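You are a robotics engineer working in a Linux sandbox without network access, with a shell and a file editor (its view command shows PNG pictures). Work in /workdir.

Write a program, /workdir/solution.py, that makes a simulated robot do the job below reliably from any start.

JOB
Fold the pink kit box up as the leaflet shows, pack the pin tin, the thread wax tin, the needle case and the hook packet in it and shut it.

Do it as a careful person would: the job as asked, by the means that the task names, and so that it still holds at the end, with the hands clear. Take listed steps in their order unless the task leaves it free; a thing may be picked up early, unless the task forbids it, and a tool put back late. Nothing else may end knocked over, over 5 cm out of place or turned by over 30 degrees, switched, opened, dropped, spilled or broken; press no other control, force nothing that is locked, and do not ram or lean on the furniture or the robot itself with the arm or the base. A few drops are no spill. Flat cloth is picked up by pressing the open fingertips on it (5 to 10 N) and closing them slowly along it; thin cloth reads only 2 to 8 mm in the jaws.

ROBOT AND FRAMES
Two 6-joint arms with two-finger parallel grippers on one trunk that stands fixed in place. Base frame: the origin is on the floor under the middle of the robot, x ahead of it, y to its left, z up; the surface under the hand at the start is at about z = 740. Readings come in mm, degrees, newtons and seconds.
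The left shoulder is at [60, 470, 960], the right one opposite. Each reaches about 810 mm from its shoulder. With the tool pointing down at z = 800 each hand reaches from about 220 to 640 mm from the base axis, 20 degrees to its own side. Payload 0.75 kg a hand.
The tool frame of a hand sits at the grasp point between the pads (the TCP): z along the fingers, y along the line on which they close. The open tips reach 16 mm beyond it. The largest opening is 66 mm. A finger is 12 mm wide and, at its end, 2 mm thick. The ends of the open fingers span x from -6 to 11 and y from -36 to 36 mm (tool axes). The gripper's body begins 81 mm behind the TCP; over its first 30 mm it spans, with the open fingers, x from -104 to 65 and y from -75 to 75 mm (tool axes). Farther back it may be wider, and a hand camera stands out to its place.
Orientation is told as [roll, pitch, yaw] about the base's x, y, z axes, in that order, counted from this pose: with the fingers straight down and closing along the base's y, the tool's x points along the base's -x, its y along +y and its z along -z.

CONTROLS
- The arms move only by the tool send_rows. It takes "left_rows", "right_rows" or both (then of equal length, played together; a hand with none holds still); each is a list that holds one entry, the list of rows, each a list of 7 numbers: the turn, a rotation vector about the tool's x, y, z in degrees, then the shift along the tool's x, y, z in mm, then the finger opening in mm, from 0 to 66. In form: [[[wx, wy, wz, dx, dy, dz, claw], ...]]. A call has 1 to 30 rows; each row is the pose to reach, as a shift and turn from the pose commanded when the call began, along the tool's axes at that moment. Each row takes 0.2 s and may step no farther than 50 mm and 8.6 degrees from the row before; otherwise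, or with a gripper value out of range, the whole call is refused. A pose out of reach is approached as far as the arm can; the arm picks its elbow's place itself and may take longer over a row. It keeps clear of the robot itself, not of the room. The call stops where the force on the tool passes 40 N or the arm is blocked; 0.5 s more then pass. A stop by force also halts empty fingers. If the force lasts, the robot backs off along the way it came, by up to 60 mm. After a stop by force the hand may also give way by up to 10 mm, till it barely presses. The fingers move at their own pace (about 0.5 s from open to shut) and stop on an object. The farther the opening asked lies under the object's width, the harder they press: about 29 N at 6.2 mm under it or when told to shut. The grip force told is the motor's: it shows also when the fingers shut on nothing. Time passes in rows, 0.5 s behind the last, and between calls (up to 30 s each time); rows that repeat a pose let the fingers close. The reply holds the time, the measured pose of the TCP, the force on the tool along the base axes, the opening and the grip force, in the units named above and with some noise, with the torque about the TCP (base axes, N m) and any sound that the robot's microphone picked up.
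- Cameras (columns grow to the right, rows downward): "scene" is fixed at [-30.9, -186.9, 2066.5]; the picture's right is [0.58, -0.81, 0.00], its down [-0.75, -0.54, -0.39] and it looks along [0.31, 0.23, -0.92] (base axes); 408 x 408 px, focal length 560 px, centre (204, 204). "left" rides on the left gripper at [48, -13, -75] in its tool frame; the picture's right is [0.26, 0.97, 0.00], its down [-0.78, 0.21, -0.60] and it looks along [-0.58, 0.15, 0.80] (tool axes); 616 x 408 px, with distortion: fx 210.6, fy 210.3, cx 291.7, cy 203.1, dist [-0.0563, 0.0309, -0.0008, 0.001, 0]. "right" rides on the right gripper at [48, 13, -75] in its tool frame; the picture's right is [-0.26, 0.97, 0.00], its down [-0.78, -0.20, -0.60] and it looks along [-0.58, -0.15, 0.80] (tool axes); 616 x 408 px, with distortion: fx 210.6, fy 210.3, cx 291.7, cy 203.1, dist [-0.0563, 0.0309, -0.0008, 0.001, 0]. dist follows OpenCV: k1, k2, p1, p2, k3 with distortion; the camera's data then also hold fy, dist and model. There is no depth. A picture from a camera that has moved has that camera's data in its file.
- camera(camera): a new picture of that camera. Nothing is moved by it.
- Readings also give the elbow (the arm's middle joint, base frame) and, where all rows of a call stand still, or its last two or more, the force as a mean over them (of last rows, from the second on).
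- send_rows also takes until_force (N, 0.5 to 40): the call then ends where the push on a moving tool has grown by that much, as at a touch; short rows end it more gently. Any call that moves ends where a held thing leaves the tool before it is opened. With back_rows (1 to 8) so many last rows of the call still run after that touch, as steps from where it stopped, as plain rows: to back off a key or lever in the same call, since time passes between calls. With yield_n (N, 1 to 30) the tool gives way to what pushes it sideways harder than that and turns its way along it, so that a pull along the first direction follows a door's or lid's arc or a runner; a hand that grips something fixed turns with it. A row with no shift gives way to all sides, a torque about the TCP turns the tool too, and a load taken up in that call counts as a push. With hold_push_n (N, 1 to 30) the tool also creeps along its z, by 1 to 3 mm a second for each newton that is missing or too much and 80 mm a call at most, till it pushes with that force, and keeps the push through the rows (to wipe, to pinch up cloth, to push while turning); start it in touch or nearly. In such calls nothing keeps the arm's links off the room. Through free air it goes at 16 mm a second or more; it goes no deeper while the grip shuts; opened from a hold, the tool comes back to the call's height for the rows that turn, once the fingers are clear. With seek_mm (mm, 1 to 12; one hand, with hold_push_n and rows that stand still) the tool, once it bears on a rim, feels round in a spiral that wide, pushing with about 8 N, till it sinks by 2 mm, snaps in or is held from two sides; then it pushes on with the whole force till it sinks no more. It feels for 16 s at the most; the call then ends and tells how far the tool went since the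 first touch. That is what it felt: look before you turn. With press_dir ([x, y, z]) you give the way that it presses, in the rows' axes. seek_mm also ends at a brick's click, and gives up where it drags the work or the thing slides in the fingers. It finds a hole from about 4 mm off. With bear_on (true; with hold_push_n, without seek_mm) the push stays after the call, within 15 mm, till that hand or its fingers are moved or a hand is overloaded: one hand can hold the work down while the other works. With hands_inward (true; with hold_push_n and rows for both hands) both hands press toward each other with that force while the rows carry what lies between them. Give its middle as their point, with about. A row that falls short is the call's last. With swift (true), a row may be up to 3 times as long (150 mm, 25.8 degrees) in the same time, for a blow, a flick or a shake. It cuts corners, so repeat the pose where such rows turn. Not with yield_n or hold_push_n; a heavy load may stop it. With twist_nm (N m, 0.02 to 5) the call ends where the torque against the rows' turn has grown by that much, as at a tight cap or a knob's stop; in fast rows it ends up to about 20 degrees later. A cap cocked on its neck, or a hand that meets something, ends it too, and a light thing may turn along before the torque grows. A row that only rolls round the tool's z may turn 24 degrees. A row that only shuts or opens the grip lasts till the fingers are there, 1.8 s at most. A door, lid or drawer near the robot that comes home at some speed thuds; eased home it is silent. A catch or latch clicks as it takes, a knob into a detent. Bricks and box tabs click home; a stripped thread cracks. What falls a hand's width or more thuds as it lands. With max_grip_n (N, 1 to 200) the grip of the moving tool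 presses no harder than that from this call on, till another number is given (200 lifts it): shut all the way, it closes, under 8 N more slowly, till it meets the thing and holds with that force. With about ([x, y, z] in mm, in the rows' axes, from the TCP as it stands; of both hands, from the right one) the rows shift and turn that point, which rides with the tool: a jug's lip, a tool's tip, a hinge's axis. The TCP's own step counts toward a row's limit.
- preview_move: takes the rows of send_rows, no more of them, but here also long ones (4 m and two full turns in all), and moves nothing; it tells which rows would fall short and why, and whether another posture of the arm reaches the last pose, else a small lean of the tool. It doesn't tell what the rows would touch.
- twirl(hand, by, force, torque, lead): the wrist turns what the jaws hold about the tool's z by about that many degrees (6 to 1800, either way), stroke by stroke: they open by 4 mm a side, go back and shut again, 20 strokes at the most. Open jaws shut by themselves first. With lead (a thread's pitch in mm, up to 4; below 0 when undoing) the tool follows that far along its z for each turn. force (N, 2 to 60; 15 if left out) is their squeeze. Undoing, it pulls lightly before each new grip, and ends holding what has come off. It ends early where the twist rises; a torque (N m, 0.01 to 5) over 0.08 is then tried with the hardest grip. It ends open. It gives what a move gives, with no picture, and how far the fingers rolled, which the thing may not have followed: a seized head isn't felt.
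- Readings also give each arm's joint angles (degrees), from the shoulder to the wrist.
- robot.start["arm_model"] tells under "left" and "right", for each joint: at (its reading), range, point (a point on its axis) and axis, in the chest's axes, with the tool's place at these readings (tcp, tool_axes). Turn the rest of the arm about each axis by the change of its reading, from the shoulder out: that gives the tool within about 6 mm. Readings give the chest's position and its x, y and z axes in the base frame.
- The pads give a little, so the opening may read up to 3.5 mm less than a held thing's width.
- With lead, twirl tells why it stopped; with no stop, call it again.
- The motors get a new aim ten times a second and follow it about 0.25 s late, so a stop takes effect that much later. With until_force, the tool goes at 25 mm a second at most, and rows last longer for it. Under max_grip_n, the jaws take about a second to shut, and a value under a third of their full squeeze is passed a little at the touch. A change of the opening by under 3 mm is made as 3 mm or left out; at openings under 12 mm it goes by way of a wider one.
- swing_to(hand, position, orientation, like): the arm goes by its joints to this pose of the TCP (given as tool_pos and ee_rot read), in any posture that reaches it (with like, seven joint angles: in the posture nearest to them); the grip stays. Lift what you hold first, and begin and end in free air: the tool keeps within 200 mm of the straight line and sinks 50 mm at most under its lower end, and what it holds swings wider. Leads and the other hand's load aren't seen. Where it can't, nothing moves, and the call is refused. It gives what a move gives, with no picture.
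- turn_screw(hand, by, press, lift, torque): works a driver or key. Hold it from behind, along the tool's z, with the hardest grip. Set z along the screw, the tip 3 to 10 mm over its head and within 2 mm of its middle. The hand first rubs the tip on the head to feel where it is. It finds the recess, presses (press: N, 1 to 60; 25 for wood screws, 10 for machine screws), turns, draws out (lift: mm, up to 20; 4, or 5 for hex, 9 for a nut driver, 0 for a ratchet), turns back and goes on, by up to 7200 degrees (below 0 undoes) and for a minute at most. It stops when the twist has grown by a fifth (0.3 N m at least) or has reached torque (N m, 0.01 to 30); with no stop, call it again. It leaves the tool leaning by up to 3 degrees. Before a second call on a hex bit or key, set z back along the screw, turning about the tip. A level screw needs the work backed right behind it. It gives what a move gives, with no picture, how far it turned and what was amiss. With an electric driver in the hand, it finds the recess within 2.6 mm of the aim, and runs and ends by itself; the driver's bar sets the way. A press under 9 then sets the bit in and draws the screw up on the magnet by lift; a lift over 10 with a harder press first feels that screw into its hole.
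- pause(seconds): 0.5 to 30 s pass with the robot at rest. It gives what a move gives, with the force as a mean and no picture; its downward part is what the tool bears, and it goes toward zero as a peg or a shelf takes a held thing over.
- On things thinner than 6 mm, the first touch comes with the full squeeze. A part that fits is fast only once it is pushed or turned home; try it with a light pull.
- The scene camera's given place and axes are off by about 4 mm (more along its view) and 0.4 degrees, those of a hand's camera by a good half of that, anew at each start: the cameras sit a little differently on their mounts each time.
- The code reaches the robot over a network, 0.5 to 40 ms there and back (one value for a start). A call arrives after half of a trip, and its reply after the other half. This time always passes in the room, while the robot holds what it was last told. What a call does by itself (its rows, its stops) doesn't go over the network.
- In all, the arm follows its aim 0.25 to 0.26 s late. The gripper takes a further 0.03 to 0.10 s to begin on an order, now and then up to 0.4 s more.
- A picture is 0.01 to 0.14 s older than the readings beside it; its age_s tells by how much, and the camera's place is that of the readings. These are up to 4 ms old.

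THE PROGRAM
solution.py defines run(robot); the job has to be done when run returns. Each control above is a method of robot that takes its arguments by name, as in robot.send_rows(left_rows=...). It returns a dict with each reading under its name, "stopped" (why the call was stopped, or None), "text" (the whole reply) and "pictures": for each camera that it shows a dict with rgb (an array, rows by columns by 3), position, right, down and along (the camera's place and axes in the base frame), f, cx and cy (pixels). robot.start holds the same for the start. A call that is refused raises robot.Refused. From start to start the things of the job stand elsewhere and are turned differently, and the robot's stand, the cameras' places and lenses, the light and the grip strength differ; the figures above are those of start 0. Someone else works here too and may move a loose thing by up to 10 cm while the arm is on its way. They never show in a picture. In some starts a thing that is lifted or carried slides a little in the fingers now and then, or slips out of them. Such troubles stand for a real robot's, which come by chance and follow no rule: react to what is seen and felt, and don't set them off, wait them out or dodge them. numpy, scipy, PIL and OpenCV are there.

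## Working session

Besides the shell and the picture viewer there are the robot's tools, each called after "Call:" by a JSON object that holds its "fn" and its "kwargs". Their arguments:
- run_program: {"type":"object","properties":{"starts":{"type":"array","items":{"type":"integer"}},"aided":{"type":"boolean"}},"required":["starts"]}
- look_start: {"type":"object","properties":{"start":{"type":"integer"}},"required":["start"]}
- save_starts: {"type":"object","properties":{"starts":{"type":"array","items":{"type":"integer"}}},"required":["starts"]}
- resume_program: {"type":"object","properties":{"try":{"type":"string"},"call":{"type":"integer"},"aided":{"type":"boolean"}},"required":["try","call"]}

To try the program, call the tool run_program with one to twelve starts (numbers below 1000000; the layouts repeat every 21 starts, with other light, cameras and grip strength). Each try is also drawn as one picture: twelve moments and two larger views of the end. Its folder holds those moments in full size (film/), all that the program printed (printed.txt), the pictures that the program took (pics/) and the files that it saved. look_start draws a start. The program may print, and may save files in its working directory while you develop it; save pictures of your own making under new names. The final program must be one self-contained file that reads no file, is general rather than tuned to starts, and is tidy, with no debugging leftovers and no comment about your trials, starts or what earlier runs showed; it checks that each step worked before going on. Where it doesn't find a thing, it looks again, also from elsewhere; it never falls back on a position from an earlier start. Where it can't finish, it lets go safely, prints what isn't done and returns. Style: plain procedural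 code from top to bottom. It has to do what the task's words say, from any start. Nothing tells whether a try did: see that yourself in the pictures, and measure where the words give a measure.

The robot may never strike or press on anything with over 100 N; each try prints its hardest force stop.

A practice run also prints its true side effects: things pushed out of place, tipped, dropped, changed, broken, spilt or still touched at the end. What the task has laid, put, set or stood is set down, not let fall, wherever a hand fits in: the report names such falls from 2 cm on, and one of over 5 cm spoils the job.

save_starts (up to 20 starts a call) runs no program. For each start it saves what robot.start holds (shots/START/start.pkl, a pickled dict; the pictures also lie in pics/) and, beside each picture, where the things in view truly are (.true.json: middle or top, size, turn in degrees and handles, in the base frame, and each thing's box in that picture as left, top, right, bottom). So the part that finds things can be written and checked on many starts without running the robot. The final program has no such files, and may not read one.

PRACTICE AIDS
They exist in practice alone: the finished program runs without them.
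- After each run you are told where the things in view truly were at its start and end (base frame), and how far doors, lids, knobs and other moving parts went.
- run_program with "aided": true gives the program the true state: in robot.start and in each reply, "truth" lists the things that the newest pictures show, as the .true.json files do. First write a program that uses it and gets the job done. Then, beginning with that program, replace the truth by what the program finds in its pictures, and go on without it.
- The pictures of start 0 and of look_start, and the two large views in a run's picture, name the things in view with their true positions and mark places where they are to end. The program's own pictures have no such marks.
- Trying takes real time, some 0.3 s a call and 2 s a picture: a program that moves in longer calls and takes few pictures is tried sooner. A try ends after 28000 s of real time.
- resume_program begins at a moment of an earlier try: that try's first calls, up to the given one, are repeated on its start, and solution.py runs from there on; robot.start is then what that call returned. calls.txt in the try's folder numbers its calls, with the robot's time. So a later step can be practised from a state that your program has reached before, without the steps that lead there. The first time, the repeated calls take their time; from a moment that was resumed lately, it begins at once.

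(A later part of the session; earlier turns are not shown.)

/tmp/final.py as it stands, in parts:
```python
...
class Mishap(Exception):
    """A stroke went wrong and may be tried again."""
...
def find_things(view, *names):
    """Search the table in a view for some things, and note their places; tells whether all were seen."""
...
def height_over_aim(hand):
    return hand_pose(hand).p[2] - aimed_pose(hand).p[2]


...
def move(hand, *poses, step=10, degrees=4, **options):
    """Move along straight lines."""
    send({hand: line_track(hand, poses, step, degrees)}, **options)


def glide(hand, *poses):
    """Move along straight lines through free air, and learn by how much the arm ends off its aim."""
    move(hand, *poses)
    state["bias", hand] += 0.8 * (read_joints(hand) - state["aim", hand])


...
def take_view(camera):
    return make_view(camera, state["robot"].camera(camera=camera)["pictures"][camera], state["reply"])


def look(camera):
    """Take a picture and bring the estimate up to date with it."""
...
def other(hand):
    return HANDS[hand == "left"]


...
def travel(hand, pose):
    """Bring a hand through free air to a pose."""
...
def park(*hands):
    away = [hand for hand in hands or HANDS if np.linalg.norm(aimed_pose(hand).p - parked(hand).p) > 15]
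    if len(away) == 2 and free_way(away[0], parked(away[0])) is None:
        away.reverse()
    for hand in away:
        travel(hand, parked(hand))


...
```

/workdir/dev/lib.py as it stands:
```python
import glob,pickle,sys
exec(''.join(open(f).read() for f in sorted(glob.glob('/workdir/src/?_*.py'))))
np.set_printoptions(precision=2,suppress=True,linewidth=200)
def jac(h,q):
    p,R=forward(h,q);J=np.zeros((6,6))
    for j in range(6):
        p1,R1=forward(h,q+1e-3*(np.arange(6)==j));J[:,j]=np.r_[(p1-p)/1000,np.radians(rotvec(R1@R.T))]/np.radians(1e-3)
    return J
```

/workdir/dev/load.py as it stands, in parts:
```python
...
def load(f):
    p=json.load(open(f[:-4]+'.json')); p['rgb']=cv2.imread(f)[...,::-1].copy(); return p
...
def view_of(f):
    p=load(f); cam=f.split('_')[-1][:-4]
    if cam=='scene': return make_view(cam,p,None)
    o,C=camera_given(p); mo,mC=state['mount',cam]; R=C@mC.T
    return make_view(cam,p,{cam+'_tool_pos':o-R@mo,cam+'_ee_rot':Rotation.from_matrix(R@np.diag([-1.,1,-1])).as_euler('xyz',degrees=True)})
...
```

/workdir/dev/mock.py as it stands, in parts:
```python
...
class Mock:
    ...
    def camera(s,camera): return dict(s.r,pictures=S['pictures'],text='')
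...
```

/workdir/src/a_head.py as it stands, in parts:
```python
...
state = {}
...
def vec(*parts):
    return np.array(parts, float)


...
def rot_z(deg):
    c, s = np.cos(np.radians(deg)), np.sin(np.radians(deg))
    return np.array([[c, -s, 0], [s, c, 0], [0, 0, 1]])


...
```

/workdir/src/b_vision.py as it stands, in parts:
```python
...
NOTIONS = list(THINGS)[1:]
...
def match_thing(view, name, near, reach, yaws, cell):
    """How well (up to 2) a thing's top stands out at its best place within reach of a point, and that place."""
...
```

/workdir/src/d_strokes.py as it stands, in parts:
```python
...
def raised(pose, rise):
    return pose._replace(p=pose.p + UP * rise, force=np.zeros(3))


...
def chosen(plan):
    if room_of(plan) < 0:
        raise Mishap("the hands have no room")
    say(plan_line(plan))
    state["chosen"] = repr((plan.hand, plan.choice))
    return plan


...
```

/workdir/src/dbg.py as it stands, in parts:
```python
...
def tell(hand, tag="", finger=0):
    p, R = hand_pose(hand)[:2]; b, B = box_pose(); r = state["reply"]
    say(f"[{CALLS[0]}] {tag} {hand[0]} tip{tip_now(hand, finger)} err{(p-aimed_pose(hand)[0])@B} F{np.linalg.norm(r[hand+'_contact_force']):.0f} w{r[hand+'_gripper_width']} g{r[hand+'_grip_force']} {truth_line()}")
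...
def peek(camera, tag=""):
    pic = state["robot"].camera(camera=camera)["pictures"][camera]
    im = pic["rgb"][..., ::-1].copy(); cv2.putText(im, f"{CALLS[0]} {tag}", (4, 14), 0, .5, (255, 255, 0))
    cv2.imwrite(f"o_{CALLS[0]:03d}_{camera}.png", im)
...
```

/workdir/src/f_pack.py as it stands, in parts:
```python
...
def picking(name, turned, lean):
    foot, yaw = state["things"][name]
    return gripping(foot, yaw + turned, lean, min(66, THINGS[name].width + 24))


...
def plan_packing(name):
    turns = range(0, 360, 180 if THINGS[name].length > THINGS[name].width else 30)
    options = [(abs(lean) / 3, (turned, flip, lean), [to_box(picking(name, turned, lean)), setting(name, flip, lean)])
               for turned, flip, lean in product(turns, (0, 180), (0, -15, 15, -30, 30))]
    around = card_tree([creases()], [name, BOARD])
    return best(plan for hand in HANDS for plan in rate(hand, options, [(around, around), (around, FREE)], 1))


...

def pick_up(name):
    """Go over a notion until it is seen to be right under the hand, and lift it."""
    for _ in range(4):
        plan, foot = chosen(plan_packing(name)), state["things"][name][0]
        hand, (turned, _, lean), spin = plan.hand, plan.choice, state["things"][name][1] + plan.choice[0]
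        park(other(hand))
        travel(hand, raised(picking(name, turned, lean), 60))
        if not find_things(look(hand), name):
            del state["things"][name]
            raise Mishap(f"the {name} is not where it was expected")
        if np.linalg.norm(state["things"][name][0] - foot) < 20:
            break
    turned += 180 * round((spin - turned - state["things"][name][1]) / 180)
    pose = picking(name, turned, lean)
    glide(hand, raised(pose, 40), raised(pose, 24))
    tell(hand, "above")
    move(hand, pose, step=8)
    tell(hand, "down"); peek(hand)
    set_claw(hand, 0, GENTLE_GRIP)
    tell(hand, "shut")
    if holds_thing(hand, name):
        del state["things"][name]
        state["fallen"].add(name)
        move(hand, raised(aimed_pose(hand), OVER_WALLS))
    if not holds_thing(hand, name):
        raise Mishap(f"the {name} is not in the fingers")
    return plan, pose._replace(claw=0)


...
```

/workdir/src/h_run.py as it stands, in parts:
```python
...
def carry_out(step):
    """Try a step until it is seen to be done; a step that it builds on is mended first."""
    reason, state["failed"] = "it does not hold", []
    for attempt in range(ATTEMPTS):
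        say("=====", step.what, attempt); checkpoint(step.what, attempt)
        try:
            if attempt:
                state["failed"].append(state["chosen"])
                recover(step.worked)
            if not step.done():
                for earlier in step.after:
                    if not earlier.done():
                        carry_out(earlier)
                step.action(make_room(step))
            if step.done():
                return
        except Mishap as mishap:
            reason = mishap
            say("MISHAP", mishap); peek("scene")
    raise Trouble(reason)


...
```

```bash
cd /workdir && python3 - <<'E'
from PIL import Image, ImageDraw
import glob
fs=[('runs/110_start2131/pics/570_left.png'),('runs/110_start2133/pics/597_left.png'),('runs/110_start2141/pics/521_left.png'),
'runs/105_start2128/o_466_left.png','runs/105_start2122/o_480_left.png','runs/099_start2112/o_558_left.png']
W,H=616,408
im=Image.new('RGB',(W*3,H*2))
for i,k in enumerate(fs):
    a=Image.open(k).convert('RGB')
    im.paste(a,((i%3)*W,(i//3)*H)); ImageDraw.Draw(im).text(((i%3)*W+4,(i//3)*H+24),k,fill=(0,255,255))
im.save('view/pin_grips.png')
E
ls runs/113_start2131 runs/113_start2131/*/ | head -40
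```

```text
runs/113_start2131:
calls.txt
film
film.png
printed.txt
solution.py

runs/113_start2131/film/:
00_0s.png
01_42s.png
02_74s.png
03_112s.png
04_160s.png
05_233s.png
06_293s.png
07_413s.png
08_568s.png
09_745s.png
10_828s.png
11_944s.png
```

View /workdir/view/pin_grips.png

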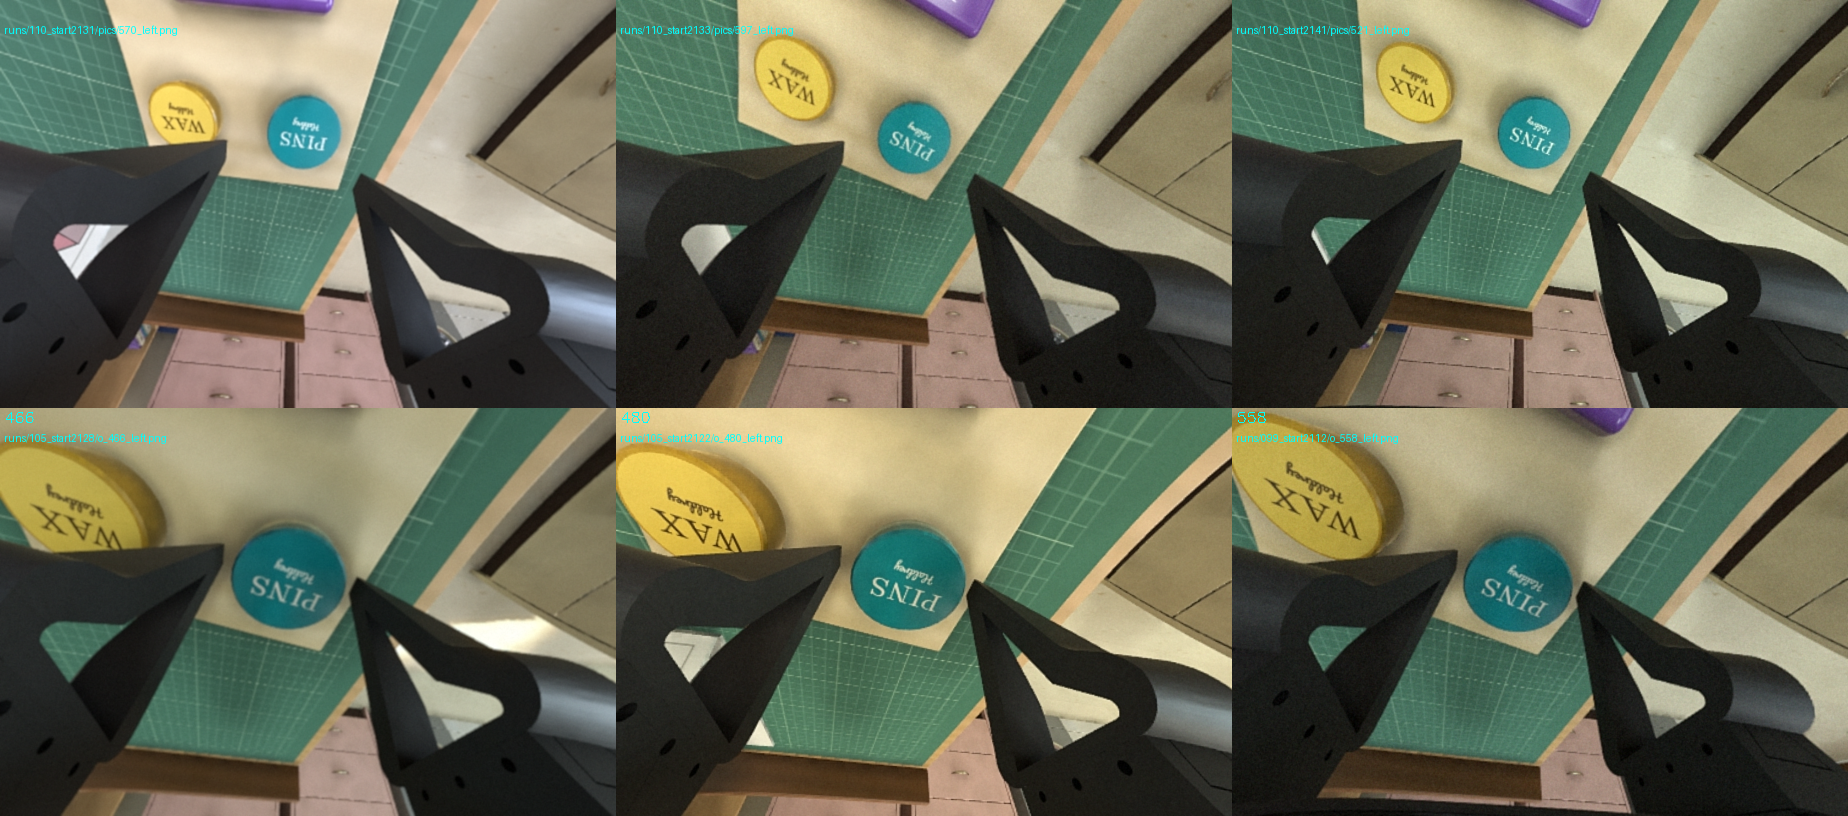

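```bash
cd /workdir && diff -r bak/src_104 bak/src_109; cat > solution.py <<'E'
def run(robot):
    print(robot.start["text"])
    r = robot.camera(camera="left")
    for t in r.get("truth") or robot.start.get("truth") or []:
        if "pin" in t["name"] and "kit" not in t["name"]:
            print(t)
E
```

```text
diff -r bak/src_104/a_head.py bak/src_109/a_head.py
73a74
> EASY_REACH = 580.0
diff -r bak/src_104/d_strokes.py bak/src_109/d_strokes.py
36a37,42
> def within_reach(hand, pose):
>     """A pose brought in from where the arm is so stretched that its friction reads as a great force."""
>     wrist = pose.p - WRIST * pose.R[:, 2] - shoulder(hand)
>     return pose._replace(p=pose.p - unit(wrist) * max(0, np.linalg.norm(wrist) - EASY_REACH))
> 
> 
122c128
< def land_on_wall(hand, pose, force, least=BESIDE_WALL):
---
> def land_on_wall(hand, pose, force, least=BESIDE_WALL, slip=np.inf):
124c130,131
<     for height in (least, least, BESIDE_WALL):
---
>     middle = pose.p[1]
>     for height, allowed in ((least, slip), (least, slip), (BESIDE_WALL, np.inf)):
132c139
<         if tip_height(hand) > height:
---
>         if tip_height(hand) > height and abs(to_box(hand_pose(hand)).p[1] - middle) < allowed:
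137c144
<         pose = pose._replace(p=pose.p - vec(0, np.copysign(2.5, to_box(hand_pose(hand)).p[1] - pose.p[1]), 0))
---
>         pose = pose._replace(p=pose.p - vec(0, np.copysign(2.5, to_box(hand_pose(hand)).p[1] - middle), 0))
358c365
<     move(hand, withdrawn(aimed_pose(hand), 60), step=15)
---
>     move(hand, within_reach(hand, withdrawn(aimed_pose(hand), 60)), step=15)
diff -r bak/src_104/e_steps.py bak/src_109/e_steps.py
362c362
<     land_on_wall(plan.hand, plan.choice, -12 * UP)
---
>     land_on_wall(plan.hand, plan.choice, -12 * UP, slip=2.2)
diff -r bak/src_104/h_run.py bak/src_109/h_run.py
66c66
<             move(hand, withdrawn(aimed_pose(hand), 45), step=15)
---
>             move(hand, within_reach(hand, withdrawn(aimed_pose(hand), 45)), step=15)
```

Call:
{"fn": "resume_program", "kwargs": {"try": "110_start2131", "call": 521}}

```text
start 2131: the program ran to its end; ended at 940 s after 1 calls; force stops 0; side effects: none; picture: runs/116_start2131/film.png
truly, at the start (base frame, mm): pink kit box middle [377.0, -125.0, 741.0], turned -6.0 degrees; pin tin middle [533.0, 330.0, 757.0], turned -84.0 degrees; pink kit box inside top [377.0, -123.0, 743.0], turned -6.0 degrees; thread wax tin middle [542.0, 251.0, 757.0], turned -84.0 degrees; needle case middle [463.0, 282.0, 757.0], turned -80.0 degrees; hook packet middle [391.0, 274.0, 757.0], turned -89.0 degrees; pink kit box back wall middle [386.0, -29.0, 741.0], turned to -0.0 degrees (shut 90.0, open 0.0); pink kit box left back ear middle [266.0, -18.0, 741.0], turned to 0.0 degrees (shut 90.0, open 0.0); pink kit box lid middle [395.0, 61.0, 741.0], turned to 0.0 degrees (shut 90.0, open 0.0); pink kit box left lid wing middle [286.0, 75.0, 741.0], turned to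 0.0 degrees (shut 90.0, open 0.0); pink kit box left side middle [257.0, -113.0, 741.0], turned to 0.0 degrees (shut 90.0, open 0.0); pink kit box right back ear middle [506.0, -42.0, 741.0], turned to 0.0 degrees (shut 90.0, open 0.0); pink kit box right lid wing middle [505.0, 53.0, 741.0], turned to 0.0 degrees (shut 90.0, open 0.0); pink kit box lid flap middle [404.0, 146.0, 741.0], turned to 0.0 degrees (shut 90.0, open 0.0); pink kit box right side middle [497.0, -136.0, 741.0], turned to 0.0 degrees (shut 90.0, open 0.0); pink kit box front wall middle [367.0, -220.0, 741.0], turned to -0.0 degrees (shut 90.0, open 0.0)
truly, at the end (base frame, mm): pink kit box middle [365.0, 31.0, 741.0], turned -121.0 degrees; pin tin middle [512.0, 310.0, 765.0], turned -84.0 degrees; pink kit box inside top [366.0, 31.0, 743.0], turned -121.0 degrees; thread wax tin middle [542.0, 251.0, 757.0], turned -84.0 degrees; needle case middle [463.0, 282.0, 757.0], turned -80.0 degrees; hook packet middle [391.0, 274.0, 757.0], turned -89.0 degrees; notions board middle [468.0, 283.0, 744.0], turned -84.0 degrees; pink kit box left side middle [414.0, 114.0, 766.0], turned to 91.3 degrees (shut 90.0, open 0.0); pink kit box left back ear middle [460.0, 55.0, 765.0], turned to 87.6 degrees (shut 90.0, open 0.0); pink kit box left lid wing middle [541.0, 32.0, 830.0], turned to 95.3 degrees (shut 90.0, open 0.0); pink kit box inner wall middle [309.0, 65.0, 766.0], turned to 92.0 degrees (shut 90.0, open 0.0); pink kit box wall top middle [306.0, 66.0, 790.0], turned to 87.1 degrees (shut 90.0, open 0.0); pink kit box front wall middle [303.0, 68.0, 766.0], turned to 89.4 degrees (shut 90.0, open 0.0); pink kit box back wall middle [442.0, -15.0, 757.0], turned to 39.7 degrees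 (shut 90.0, open 0.0); pink kit box right lid wing middle [448.0, -124.0, 830.0], turned to 93.4 degrees (shut 90.0, open 0.0); pink kit box lid middle [502.0, -50.0, 814.0], turned to -0.2 degrees (shut 90.0, open 0.0)
truly, parts that move: pink kit box back wall turns from 90 (shut) to 0 (open) degrees: -0 at the start, -0.7 to 90.6 on the way, 39.7 at the end; pink kit box left back ear turns from 90 (shut) to 0 (open) degrees: 0 at the start, -10 to 149.2 on the way, 87.6 at the end; pink kit box lid turns from 90 (shut) to 0 (open) degrees: 0 at the start, -0.4 to 0.9 on the way, -0.2 at the end; pink kit box left lid wing turns from 90 (shut) to 0 (open) degrees: 0 at the start, 0 to 163.4 on the way, 95.3 at the end; pink kit box left side turns from 90 (shut) to 0 (open) degrees: 0 at the start, 0 to 139.3 on the way, 91.3 at the end; pink kit box right back ear turns from 90 (shut) to 0 (open) degrees: 0 at the start, -7.2 to 143.3 on the way, 85.4 at the end; pink kit box right lid wing turns from 90 (shut) to 0 (open) degrees: 0 at the start, 0 to 160.1 on the way, 93.4 at the end; pink kit box lid flap turns from 90 (shut) to 0 (open) degrees: 0 at the start, 0 to 123 on the way, 70.7 at the end
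time_s: 940.1
left_tool_pos: [540.6, 327.4, 780.3]
left_ee_rot: [-0.7, -1.6, -4.0]
left_contact_force: [6.0, -2.2, 11.4]
left_moment: [-0.16, 0.27, 0.03]
left_gripper_width: 65.3
left_grip_force: 1.8
left_joint angles: [16.4, 41.8, 0.0, 81.4, 0.5, 55.2, 12.0]
left_elbow: [293.9, 401.2, 1144.0]
right_tool_pos: [262.1, -379.2, 1014.3]
right_ee_rot: [-1.6, -0.4, -5.3]
right_contact_force: [2.5, 1.2, -0.1]
right_moment: [0.04, 0.03, -0.02]
right_gripper_width: 66.0
right_grip_force: 0.0
right_joint angles: [25.6, -25.2, 0.0, 123.4, -1.6, 82.3, 31.1]
right_elbow: [-5.9, -502.1, 1257.0]
left joints allow a turn about the tool's z of: [180.0, -160.0]
chest position: [-0.1, -0.0, 960.0]
chest axes: [[1.0, 0.0, 0.0001], [0.0, 1.0, 0.0001], [-0.0001, -0.0001, 1.0]]
```

```bash
cd /workdir && cp bak/final_109.py solution.py && ls runs | tail -1 && ls runs/116*/pics
```

```text
116_start2131
576_left.json
576_left.png
```

View /workdir/runs/116_start2131/pics/576_left.png

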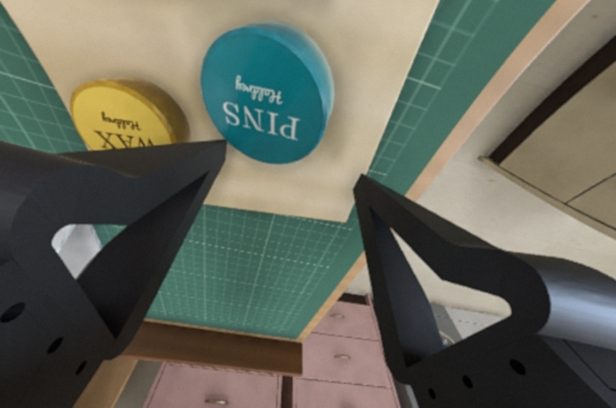

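```bash
cd /workdir && cp runs/116_start2131/solution.py solution.py
```

```text
(no output)
```

Call:
{"fn": "resume_program", "kwargs": {"try": "110_start2131", "call": 520}}

```text
start 2131: the program ran to its end; ended at 939 s after 1 calls; force stops 0; side effects: none; picture: runs/117_start2131/film.png
truly, at the start (base frame, mm): pink kit box middle [377.0, -125.0, 741.0], turned -6.0 degrees; pin tin middle [533.0, 330.0, 757.0], turned -84.0 degrees; pink kit box inside top [377.0, -123.0, 743.0], turned -6.0 degrees; thread wax tin middle [542.0, 251.0, 757.0], turned -84.0 degrees; needle case middle [463.0, 282.0, 757.0], turned -80.0 degrees; hook packet middle [391.0, 274.0, 757.0], turned -89.0 degrees; pink kit box back wall middle [386.0, -29.0, 741.0], turned to -0.0 degrees (shut 90.0, open 0.0); pink kit box left back ear middle [266.0, -18.0, 741.0], turned to 0.0 degrees (shut 90.0, open 0.0); pink kit box lid middle [395.0, 61.0, 741.0], turned to 0.0 degrees (shut 90.0, open 0.0); pink kit box left lid wing middle [286.0, 75.0, 741.0], turned to 0.0 degrees (shut 90.0, open 0.0); pink kit box left side middle [257.0, -113.0, 741.0], turned to 0.0 degrees (shut 90.0, open 0.0); pink kit box right back ear middle [506.0, -42.0, 741.0], turned to 0.0 degrees (shut 90.0, open 0.0); pink kit box right lid wing middle [505.0, 53.0, 741.0], turned to 0.0 degrees (shut 90.0, open 0.0); pink kit box lid flap middle [404.0, 146.0, 741.0], turned to 0.0 degrees (shut 90.0, open 0.0); pink kit box right side middle [497.0, -136.0, 741.0], turned to 0.0 degrees (shut 90.0, open 0.0); pink kit box front wall middle [367.0, -220.0, 741.0], turned to -0.0 degrees (shut 90.0, open 0.0)
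truly, at the end (base frame, mm): pink kit box middle [365.0, 31.0, 741.0], turned -121.0 degrees; pin tin middle [508.0, 313.0, 757.0], turned -82.0 degrees; pink kit box inside top [366.0, 31.0, 743.0], turned -121.0 degrees; thread wax tin middle [542.0, 251.0, 757.0], turned -84.0 degrees; needle case middle [463.0, 282.0, 757.0], turned -80.0 degrees; hook packet middle [391.0, 274.0, 757.0], turned -89.0 degrees; notions board middle [468.0, 283.0, 744.0], turned -84.0 degrees; pink kit box left side middle [414.0, 114.0, 766.0], turned to 91.3 degrees (shut 90.0, open 0.0); pink kit box left back ear middle [460.0, 55.0, 765.0], turned to 87.6 degrees (shut 90.0, open 0.0); pink kit box left lid wing middle [541.0, 32.0, 830.0], turned to 95.3 degrees (shut 90.0, open 0.0); pink kit box wall top middle [306.0, 66.0, 790.0], turned to 87.1 degrees (shut 90.0, open 0.0); pink kit box inner wall middle [309.0, 65.0, 766.0], turned to 92.0 degrees (shut 90.0, open 0.0); pink kit box front wall middle [303.0, 68.0, 766.0], turned to 89.4 degrees (shut 90.0, open 0.0); pink kit box back wall middle [442.0, -15.0, 757.0], turned to 39.7 degrees (shut 90.0, open 0.0); pink kit box right lid wing middle [448.0, -124.0, 830.0], turned to 93.4 degrees (shut 90.0, open 0.0); pink kit box lid middle [502.0, -50.0, 814.0], turned to -0.2 degrees (shut 90.0, open 0.0)
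truly, parts that move: pink kit box back wall turns from 90 (shut) to 0 (open) degrees: -0 at the start, -0.7 to 90.6 on the way, 39.7 at the end; pink kit box left back ear turns from 90 (shut) to 0 (open) degrees: 0 at the start, -10 to 149.2 on the way, 87.6 at the end; pink kit box lid turns from 90 (shut) to 0 (open) degrees: 0 at the start, -0.4 to 0.9 on the way, -0.2 at the end; pink kit box left lid wing turns from 90 (shut) to 0 (open) degrees: 0 at the start, 0 to 163.4 on the way, 95.3 at the end; pink kit box left side turns from 90 (shut) to 0 (open) degrees: 0 at the start, 0 to 139.3 on the way, 91.3 at the end; pink kit box right back ear turns from 90 (shut) to 0 (open) degrees: 0 at the start, -7.2 to 143.3 on the way, 85.4 at the end; pink kit box right lid wing turns from 90 (shut) to 0 (open) degrees: 0 at the start, 0 to 160.1 on the way, 93.4 at the end; pink kit box lid flap turns from 90 (shut) to 0 (open) degrees: 0 at the start, 0 to 123 on the way, 70.7 at the end
time_s: 939.0
left_tool_pos: [535.2, 331.3, 793.7]
left_ee_rot: [0.0, 0.3, -4.4]
left_contact_force: [3.3, -0.7, 3.7]
left_moment: [0.09, 0.25, 0.08]
left_gripper_width: 64.9
left_grip_force: 0.2
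left_joint angles: [16.2, 40.5, 0.0, 80.9, 0.1, 59.0, 11.7]
left_elbow: [290.9, 403.2, 1149.0]
right_tool_pos: [262.2, -379.2, 1014.3]
right_ee_rot: [-1.6, -0.4, -5.3]
right_contact_force: [2.6, 1.3, -0.1]
right_moment: [0.04, 0.03, -0.02]
right_gripper_width: 66.0
right_grip_force: 0.0
right_joint angles: [25.6, -25.2, 0.0, 123.4, -1.6, 82.3, 31.1]
right_elbow: [-5.9, -502.1, 1257.0]
left joints allow a turn about the tool's z of: [180.0, -160.0]
chest position: [0.0, 0.1, 960.0]
chest axes: [[1.0, 0.0, 0.0], [0.0, 1.0, 0.0], [0.0, 0.0, 1.0]]
```

```bash
cd /workdir && cp bak/final_109.py solution.py && cp runs/117*/pics/*_left.png view/at520.png; sed -n 1,60p src/d_strokes.py
```

```text
# ---------------------------------------------------------------- strokes
# A stroke's poses are made in the box frame, so that they follow each new look at the box.

ELASTIC_BEND = 16.0
FULL_BEND = 142.0
KEPT_SHARE = 0.58
CREASE_MOMENT = 1.2
DOUBLE_WALL, BESIDE_WALL = 6.7, 44.0
FREE = cKDTree([-1000 * UP])
Plan = namedtuple("Plan", "worth room hand choice hold balls")


def from_box(pose, place=None):
    b, B = place or box_pose()
    return Pose(b + B @ pose.p, B @ pose.R, pose.claw, B @ pose.force)


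def to_box(pose):
    b, B = box_pose()
    return Pose((pose.p - b) @ B, B.T @ pose.R, pose.claw, pose.force @ B)


def stroke(hand, *poses, **options):
    move(hand, *map(from_box, poses), **options)


def raised(pose, rise):
    return pose._replace(p=pose.p + UP * rise, force=np.zeros(3))


def withdrawn(pose, way):
    return pose._replace(p=pose.p - pose.R[:, 2] * way, force=np.zeros(3))


def within_reach(hand, pose):
    """A pose brought in from where the arm is so stretched that its friction reads as a great force."""
    wrist = pose.p - WRIST * pose.R[:, 2] - shoulder(hand)
    return pose._replace(p=pose.p - unit(wrist) * max(0, np.linalg.norm(wrist) - EASY_REACH))


def tip_at(point, R, finger, claw, force=np.zeros(3)):
    """The pose with a fingertip over a point and its lowest corner at that point's height."""
    p = point - R @ fingertip(finger, claw)
    p[2] = point[2] - (finger_edges(finger, claw) @ R[2]).min()
    return Pose(p, R, claw, force)


def pinching(angles, name, spot, way, flip, claw):
    """The pose with the fingers on both faces of a panel, pointing along a way of the blank, their tips at a spot."""
    point, F = panel_point(angles, name, spot)
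    R = F @ tool_axes(vec(*way, 0), flip * UP)
    return Pose(point + F[:, 2] * DOUBLE_WALL / 2 * (name == "front") - R @ TIP, R, claw)


def rate(hand, options, obstacles, count):
    """The best of some options (cost, choice, poses) for one hand; each pose has its trees for body and fingers.

    A choice that has failed more than once in this step costs more."""
```

View /workdir/view/at520.png

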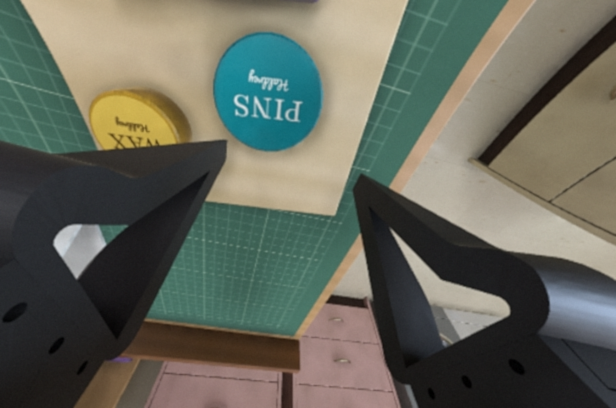

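```bash
cd /workdir && cmp solution.py bak/final_109.py && echo intact; cat dev/load.py; ls -la --time-style=full-iso runs/110_start2131/solution.py runs/110_start2131/film.png runs/110_start2141/film.png bak/final_109.py; cat runs/105_start2128/pics/$(ls runs/105_start2128/pics | grep left.json | tail -1); ls runs/105_start2128 | tail -60 | tr '\n' ' '; echo; ls runs/105_start2128/pics | grep png | tail -30 | tr '\n' ' '; sed -n '/pack the pin/,/shut the lid/p' runs/105_start2128/dbg.txt | cut -c1-130; df -h /workdir | tail -1
```

```text
intact
exec(open('/workdir/dev/lib.py').read())
import json
def say(*a): pass
TRUTH={}
def load(f):
    p=json.load(open(f[:-4]+'.json')); p['rgb']=cv2.imread(f)[...,::-1].copy(); return p
def load_cp(f):
    st,n=pickle.load(open(f,'rb')); state.clear(); state.update(st)
def view_of(f):
    p=load(f); cam=f.split('_')[-1][:-4]
    if cam=='scene': return make_view(cam,p,None)
    o,C=camera_given(p); mo,mC=state['mount',cam]; R=C@mC.T
    return make_view(cam,p,{cam+'_tool_pos':o-R@mo,cam+'_ee_rot':Rotation.from_matrix(R@np.diag([-1.,1,-1])).as_euler('xyz',degrees=True)})
def draw(v,tag=''):
    im=v['picture']['rgb'][...,::-1].copy(); b,B=box_pose(); o,C=camera_in_box(v,state['mean']); K,D=lens(v['picture'])
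    for c,col in ((0,(0,255,255)),(1,(255,255,0))):
        pts=model_edges(panel_frames(creases()),o,C,v['picture']['f'],c)[1]
        if len(pts):
            for u,w in pixels_of(v,pts@B.T+b):
                if 0<=u<im.shape[1]-1 and 0<=w<im.shape[0]-1: im[int(round(w)),int(round(u))]=col
    for pts,col,r in ((v['flutes'],(255,0,0),1),(v['edges'][0],(0,0,255),0)):
        if len(pts):
            for u,w in cv2.projectPoints(np.c_[pts,np.ones(len(pts))],np.zeros(3),np.zeros(3),K,D)[0].reshape(-1,2): cv2.circle(im,(int(round(u)),int(round(w))),r,col,-1)
    cv2.putText(im,tag,(4,14),0,.5,(255,255,0)); return np.pad(im,((0,0),(0,616-im.shape[1]),(0,0)))
def sheet(ims,c=3,s=.9):
    while len(ims)%c: ims.append(ims[0]*0)
    cv2.imwrite('/workdir/view/a.png',cv2.resize(np.vstack([np.hstack(ims[i:i+c]) for i in range(0,len(ims),c)]),None,fx=s,fy=s,interpolation=cv2.INTER_AREA))
-rw-r--r-- 1 agent agent  101875 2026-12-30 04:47:25.197121766 +0000 bak/final_109.py
-rw-r--r-- 1 agent agent 1227873 1970-01-01 00:00:00.000000000 +0000 runs/110_start2131/film.png
-rw-r--r-- 1 agent agent  101875 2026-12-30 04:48:15.643193345 +0000 runs/110_start2131/solution.py
-rw-r--r-- 1 agent agent 1263623 1970-01-01 00:00:00.000000000 +0000 runs/110_start2141/film.png
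{"position": [265.7, 113.5, 867.4], "right": [0.336, 0.9404, -0.0519], "down": [0.5869, -0.1659, 0.7925], "along": [0.7367, -0.2968, -0.6076], "f": 210.6, "cx": 291.7, "cy": 203.1, "fy": 210.3, "dist": [-0.0563, 0.0309, -0.0008, 0.001, 0], "model": "radial", "age_s": 0.038}v_154.pkl v_162.pkl v_164.pkl v_172.pkl v_177.pkl v_183.pkl v_186.pkl v_190.pkl v_211.pkl v_216.pkl v_222.pkl v_231.pkl v_235.pkl v_239.pkl v_241.pkl v_266.pkl v_268.pkl v_282.pkl v_287.pkl v_289.pkl v_291.pkl v_302.pkl v_308.pkl v_311.pkl v_325.pkl v_327.pkl v_331.pkl v_350.pkl v_355.pkl v_361.pkl v_367.pkl v_370.pkl v_374.pkl v_391.pkl v_396.pkl v_402.pkl v_406.pkl v_424.pkl v_429.pkl v_435.pkl v_442.pkl v_444.pkl v_450.pkl v_452.pkl v_454.pkl v_463.pkl v_470.pkl v_476.pkl v_479.pkl v_486.pkl v_492.pkl v_495.pkl v_502.pkl v_508.pkl v_511.pkl v_518.pkl v_524.pkl v_528.pkl v_530.pkl v_551.pkl 
476_right.png 478_right.png 484_right.png 491_scene.png 493_left.png 499_left.png 501_left.png 503_left.png 512_left.png 515_left.png 519_left.png 526_left.png 529_left.png 532_left.png 536_left.png 542_left.png 545_left.png 548_left.png 552_left.png 559_left.png 562_left.png 565_left.png 569_left.png 575_left.png 579_left.png 581_left.png 589_left.png 591_left.png 593_left.png 603_scene.png ===== pack the pin tin 0
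CP 16 call 460 t=887
packed? pin tin [-352.3 -37.2] [-302.3 12.8]
PLAN 25/25 l (0, 0, 0)
PLAN 25/25 l (0, 0, 0)
[463] look left 1.00/0 EST [366.6 33.2 -120.3] TRUE
thing pin tin 1.84 [521. 324. 748.] 0 TRUE None None
[464] above l tip[-330.6 -13.3 37.2] err[-1.5 -0.2 0.3] F5 w63.9 g0.0
[465] down l tip[-329.5 -14.4 13.4] err[-0.5 -1.2 0.5] F5 w63.9 g0.1
[467] shut l tip[-329.1 -16.2 10.5] err[-0.1 -2.8 -2.5] F4 w48.7 g10.7
[470] look left 0.92/350 EST [366.6 33.1 -120.3] TRUE
in hand 1.3902144 [5.8 -0.1 0.]
[472] down l tip[-30.9 -32.5 5.5] err[0.1 -2.7 -2.3] F7 w48.7 g10.0
[476] look left 0.96/331 EST [366.5 33.1 -120.3] TRUE
thing pin tin 1.41 [360. 73. 742.8] 0 TRUE None None
packed? pin tin [-56.1 -50.7] [-6.1 -0.7]
DONE pack the pin tin EST [366.5 33.1 -120.3] front=89 rim=88 inner=92 back=41 lid=-1 flap=69 ssi-=91 fea-=90 bea-=88 wwi-=94 ssi+
===== pack the thread wax tin 0
CP 17 call 476 t=910
packed? thread wax tin [-276.3 -0.9] [-232.3 43.1]
PLAN 25/25 l (0, 0, 0)
PLAN 25/25 l (0, 0, 0)
[479] look left 1.00/0 EST [366.5 33.1 -120.3] TRUE
thing thread wax tin 1.89 [514. 244. 748.] 0 TRUE None None
[480] above l tip[-257.2 20.9 38.] err[-0.7 -0.1 1.1] F5 w63.5 g0.1
[481] down l tip[-257.4 20.9 12.7] err[-0.9 -0. -0.2] F5 w63.5 g0.0
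[483] shut l tip[-257.1 20.1 10.7] err[-0.7 -0.8 -2.3] F8 w42.8 g10.3
[486] look left 0.96/424 EST [366.9 33. -120.3] TRUE
in hand 1.5337229 [1.4 -0.4 0.]
[488] down l tip[32.6 -29.7 5.5] err[-0.3 -1.3 -2.2] F11 w42.8 g10.0
[492] look left 0.96/495 EST [367.7 33. -120.4] TRUE
thing thread wax tin 1.49 [327. 17. 742.8] 0 TRUE None None
packed? thread wax tin [12.4 -48.9] [56.4 -4.9]
DONE pack the thread wax tin EST [367.7 33. -120.4] front=89 rim=89 inner=92 back=41 lid=-1 flap=69 ssi-=91 fea-=90 bea-=88 wwi-=9
===== pack the needle case 0
CP 18 call 492 t=934
packed? needle case [-302.1 -99.2] [-214.6 -32.]
PLAN 25/25 l (0, 180, 0)
PLAN 25/25 l (0, 180, 0)
[495] look left 1.00/0 EST [367.7 33. -120.4] TRUE
thing needle case 1.74 [444. 289. 748.] 90.0 TRUE None None
[496] above l tip[-260.5 -63.7 39.6] err[-1.2 0.1 2.8] F6 w51.8 g0.0
[497] down l tip[-261. -63.6 13.8] err[-1.6 0.2 0.9] F6 w51.8 g0.1
[499] shut l tip[-260.8 -64.5 12.4] err[-1.5 -0.7 -0.5] F11 w27.3 g10.6
[502] look left 1.00/325 EST [367.1 33.4 -120.4] TRUE
in hand 0.80278313 [1.4 -0.4 0.]
[504] down l tip[-36.9 25.7 6.8] err[0.1 -1.3 -1.] F11 w27.6 g10.2
[508] look left 1.00/328 EST [366.3 33.5 -120.3] TRUE
thing needle case 1.31 [410. 52. 742.8] 60.0 TRUE None None
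packed? needle case [-80.6 14.2] [4.5 42.6]
DONE pack the needle case EST [366.3 33.5 -120.3] front=88 rim=88 inner=92 back=40 lid=-1 flap=69 ssi-=91 fea-=90 bea-=88 wwi-=94 
===== pack the hook packet 0
CP 19 call 508 t=958
packed? hook packet [-269.2 -157.4] [-194.5 -97.8]
PLAN 19/24 l (0, 180, -15)
PLAN 19/24 l (0, 180, -15)
[511] look left 1.00/0 EST [366.3 33.5 -120.3] TRUE
thing hook packet 1.92 [370. 299. 748.] 78.0 TRUE None None
[512] above l tip[-230.7 -130.1 37.8] err[-1. -0.1 1.2] F5 w63.9 g0.0
[513] down l tip[-229. -133.4 11.8] err[0.6 -3.1 -1.] F5 w63.9 g0.1
[515] shut l tip[-229.3 -133.2 11.1] err[0.3 -2.9 -1.7] F5 w38.8 g11.0
[518] look left 0.99/256 EST [366.3 33.4 -120.3] TRUE
in hand 0.6942686 [-15.4 2.6 0.]
[520] down l tip[48.1 23.6 8.5] err[-0.3 -1.5 0.8] F8 w38.8 g10.1
[524] look left 0.97/235 EST [366.9 33.5 -120.5] TRUE
thing hook packet 1.35 [363. -19. 742.8] 61.5 TRUE None None
packed? hook packet [14. 2.2] [80.3 44.4]
DONE pack the hook packet EST [366.9 33.5 -120.5] front=89 rim=88 inner=92 back=40 lid=-1 flap=69 ssi-=91 fea-=90 bea-=88 wwi-=94 
===== shut the lid 0
/dev/vda        252G   15G   67G  19% /
```

```bash
cd /workdir && cat dev/lib.py && cat > dev/lastlook.py <<'E'
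exec(open('/workdir/dev/load.py').read())
import glob,os,collections
from multiprocessing import Pool
def one(d):
    out=[]
    calls=[l.split() for l in open(d+'/calls.txt') if l.strip() and l.split()[0].isdigit()]
    cams=[int(c[0]) for c in calls if c[-1]=='camera']
    pics=sorted((f for f in os.listdir(d+'/pics') if f.endswith('.png') and not f.startswith('000')),key=lambda f:int(f.split('_')[0]))
    if len(pics)!=len(cams): return out
    pic=dict(zip(cams,pics)); name=None
    L=open(d+'/dbg.txt').read().split('\n')
    for i,l in enumerate(L):
        m=re.match(r'\[(\d+)\] above',l)
        t=re.match(r'thing (.*) (\S+) \[(.*)\] (\S+) TRUE',L[i-1])
        if not(m and t): continue
        name,foot,yaw=t[1],np.array(t[3].split(),float),float(t[4]); n=int(m[1])
        dn=re.match(r'\[(\d+)\] down.*err\[(.*)\] F',L[i+1])
        if not dn or int(dn[1])+1 not in pic: continue
        k=max(int(f[-7:-4]) for f in glob.glob(d+'/v_*.pkl') if int(f[-7:-4])<n)
        pre=pickle.load(open(f'{d}/v_{k:03d}.pkl','rb'))[0]; state.clear(); state.update(pre)
        v=view_of(d+'/pics/'+pic[int(dn[1])+1])
        s=match_thing(v,name,foot,(5,5),[yaw],1)[0]
        off=[match_thing(v,name,foot+rot_z(yaw+a)@vec(25,0,0),(5,5),[yaw],1)[0] for a in range(0,360,45)]
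        out.append((d,name,s,off,float(dn[2].split()[2]),pic[int(dn[1])+1]))
    return out
if __name__=='__main__':
    ds=[d for r in ('088','094','099','105') for d in sorted(glob.glob(f'/workdir/runs/{r}_*'))]
    R=sum(Pool(4).map(one,ds),[])
    for n in NOTIONS:
        r=[x for x in R if x[1]==n]
        print(n,len(r),'score',np.percentile([x[2] for x in r],[0,5,25,50,100]).round(2),'moved25 max by dir',np.max([x[3] for x in r],0).round(2),'errz',np.percentile([x[4] for x in r],[0,50,95,100]))
    for x in sorted(R,key=lambda x:x[2])[:12]: print(x[0][-14:],x[1],round(x[2],2),x[4],x[5])
E
python3 dev/lastlook.py
```

```text
import glob,pickle,sys
exec(''.join(open(f).read() for f in sorted(glob.glob('/workdir/src/?_*.py'))))
np.set_printoptions(precision=2,suppress=True,linewidth=200)
def jac(h,q):
    p,R=forward(h,q);J=np.zeros((6,6))
    for j in range(6):
        p1,R1=forward(h,q+1e-3*(np.arange(6)==j));J[:,j]=np.r_[(p1-p)/1000,np.radians(rotvec(R1@R.T))]/np.radians(1e-3)
    return Jmultiprocessing.pool.RemoteTraceback: 
"""
Traceback (most recent call last):
  File "/workdir/dev/lastlook.py", line 11, in one
    L=open(d+'/dbg.txt').read().split('\n')
      ~~~~^^^^^^^^^^^^^^
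FileNotFoundError: [Errno 2] No such file or directory: '/workdir/runs/094_start2100/dbg.txt'
"""

The above exception was the direct cause of the following exception:

Traceback (most recent call last):
  File "/workdir/dev/lastlook.py", line 28, in <module>
    R=sum(Pool(4).map(one,ds),[])
          ~~~~~~~~~~~^^^^^^^^
FileNotFoundError: [Errno 2] No such file or directory: '/workdir/runs/094_start2100/dbg.txt'
```

```bash
cd /workdir && sed -i "s/for d in sorted(glob.glob(f'\/workdir\/runs\/{r}_\*'))\]/for d in sorted(glob.glob(f'\/workdir\/runs\/{r}_*')) if os.path.exists(d+'\/dbg.txt')]/" dev/lastlook.py && python3 dev/lastlook.py
```

```text
pin tin 31 score [1.58 1.59 1.62 1.68 1.73] moved25 max by dir [0.56 0.76 0.6  0.58 0.42 0.58 0.58 0.64] errz [-3.   -0.1   0.95  1.3 ]
thread wax tin 34 score [-0.03  1.05  1.76  1.79  1.84] moved25 max by dir [0.49 0.65 0.49 0.54 0.46 0.57 0.64 0.65] errz [-2.8  -0.15  1.77  2.4 ]
needle case 32 score [-0.01  1.58  1.62  1.64  1.71] moved25 max by dir [ 1.26  0.5   0.08  0.38  1.01  0.05 -0.04  0.35] errz [-2.6   0.    1.04  1.2 ]
hook packet 31 score [1.77 1.77 1.81 1.83 1.89] moved25 max by dir [1.02 0.44 0.5  0.51 0.99 0.34 0.53 0.47] errz [-1.5   0.    0.85  1.1 ]
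/099_start2112 thread wax tin -0.03 0.3 627_left.png
/105_start2127 needle case -0.01 0.2 602_left.png
/105_start2125 thread wax tin 0.96 -2.2 564_left.png
/099_start2112 thread wax tin 1.1 -0.4 651_left.png
ns/088_start88 thread wax tin 1.18 0.2 510_left.png
ns/088_start98 pin tin 1.58 -1.3 560_left.png
ns/088_start86 needle case 1.58 -0.5 553_left.png
/105_start2125 needle case 1.58 -2.6 580_left.png
/105_start2127 pin tin 1.59 -0.3 554_left.png
/099_start2120 needle case 1.59 -0.5 570_left.png
/099_start2120 pin tin 1.59 -0.8 537_left.png
ns/088_start92 needle case 1.59 0.5 569_left.png
```

```bash
cd /workdir && python3 - <<'E'
p='src/f_pack.py'; s=open(p).read()
a=s.index('def pick_up(name):'); b=s.index('    tell(hand, "down"); peek(hand)')
s=s[:a]+'''def approach(name):
    """Bring a hand down to just over a notion, and anew where that is seen to have moved meanwhile."""
    doubted = False
    for _ in range(5):
        plan, expected = chosen(plan_packing(name)), state["things"][name]
        hand, (turned, _, lean) = plan.hand, plan.choice
        park(other(hand))
        travel(hand, raised(picking(name, turned, lean), 60))
        if not find_things(look(hand), name):
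            del state["things"][name]
            raise Mishap(f"the {name} is not where it was expected")
        foot, yaw = state["things"][name]
        shift, pose = np.linalg.norm(foot - expected[0]), picking(name, turned + 180 * round((expected[1] - yaw) / 180), lean)
        if shift < 20:
            glide(hand, raised(pose, 40), raised(pose, 24))
            if (doubted and shift < 5) or match_thing(take_view(hand), name, foot, (5, 5), [yaw], 1)[0] > 0.85:
                return plan, pose
            doubted = True
            move(hand, raised(pose, 60))
    raise Mishap(f"the {name} does not stay under the hand")


def pick_up(name):
    plan, pose = approach(name)
    hand = plan.hand
    tell(hand, "above")
    move(hand, pose, step=8)
    if height_over_aim(hand) > 6:
        raise Mishap(f"the fingers do not get down beside the {name}")
'''+s[b:]
open(p,'w').write(s)
p='src/h_run.py'; s=open(p).read()
s=s.replace('''            if attempt:
                state["failed"]''','''            if attempt:
                print(f"Trying again to {step.what}: {reason}.")
                state["failed"]''')
open(p,'w').write(s)
E
grep -n "def chosen" -A8 src/d_strokes.py; python3 dev/final.py && diff bak/final_109.py solution.py; cat > dev/t520.py <<'E'
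exec(open('/workdir/dev/load.py').read())
d='/workdir/runs/'
pre=pickle.load(open(d+'105_start2128/v_463.pkl','rb'))[0]; state.update(pre); state['mean']*=0
v=view_of(d+'110_start2131/pics/570_left.png')
s,foot,yaw=match_thing(v,'pin tin',vec(533,330,748),(30,30),[0],1); print(s,foot)
for f in (glob.glob(d+'117*/pics/*_left.png')[0],d+'116_start2131/pics/576_left.png'):
    print(f,match_thing(view_of(f),'pin tin',foot,(5,5),[0],1)[0],match_thing(view_of(f),'pin tin',foot,(60,60),[0],1)[:2])
E
python3 dev/t520.py; ls runs | sed 's/.*start//' | sort -n | uniq | tail -5
```

```text
178:def chosen(plan):
179-    if room_of(plan) < 0:
180-        raise Mishap("the hands have no room")
181-    say(plan_line(plan))
182-    state["chosen"] = repr((plan.hand, plan.choice))
183-    return plan
184-
185-
186-def dwell(seconds):
unused top: []
2318 lines; over 130: 11
1930,1934c1930,1935
< def pick_up(name):
<     """Go over a notion until it is seen to be right under the hand, and lift it."""
<     for _ in range(4):
<         plan, foot = chosen(plan_packing(name)), state["things"][name][0]
<         hand, (turned, _, lean), spin = plan.hand, plan.choice, state["things"][name][1] + plan.choice[0]
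---
> def approach(name):
>     """Bring a hand down to just over a notion, and anew where that is seen to have moved meanwhile."""
>     doubted = False
>     for _ in range(5):
>         plan, expected = chosen(plan_packing(name)), state["things"][name]
>         hand, (turned, _, lean) = plan.hand, plan.choice
1940,1944c1941,1954
<         if np.linalg.norm(state["things"][name][0] - foot) < 20:
<             break
<     turned += 180 * round((spin - turned - state["things"][name][1]) / 180)
<     pose = picking(name, turned, lean)
<     glide(hand, raised(pose, 40), raised(pose, 24))
---
>         foot, yaw = state["things"][name]
>         shift, pose = np.linalg.norm(foot - expected[0]), picking(name, turned + 180 * round((expected[1] - yaw) / 180), lean)
>         if shift < 20:
>             glide(hand, raised(pose, 40), raised(pose, 24))
>             if (doubted and shift < 5) or match_thing(take_view(hand), name, foot, (5, 5), [yaw], 1)[0] > 0.85:
>                 return plan, pose
>             doubted = True
>             move(hand, raised(pose, 60))
>     raise Mishap(f"the {name} does not stay under the hand")
> 
> 
> def pick_up(name):
>     plan, pose = approach(name)
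>     hand = plan.hand
1945a1956,1957
>     if height_over_aim(hand) > 6:
>         raise Mishap(f"the fingers do not get down beside the {name}")
2274a2287
>                 print(f"Trying again to {step.what}: {reason}.")
1.8040947 [533. 332. 748.]
/workdir/runs/117_start2131/pics/575_left.png 0.18277763 (np.float32(1.6246141), array([508., 316., 748.]))
/workdir/runs/116_start2131/pics/576_left.png 0.34510309 (np.float32(1.6015716), array([513., 312., 748.]))
2137
2138
2139
2140
2141
```

```bash
cd /workdir && cp solution.py bak/final_118.py && cp -r src bak/src_118
```

```text
(no output)
```

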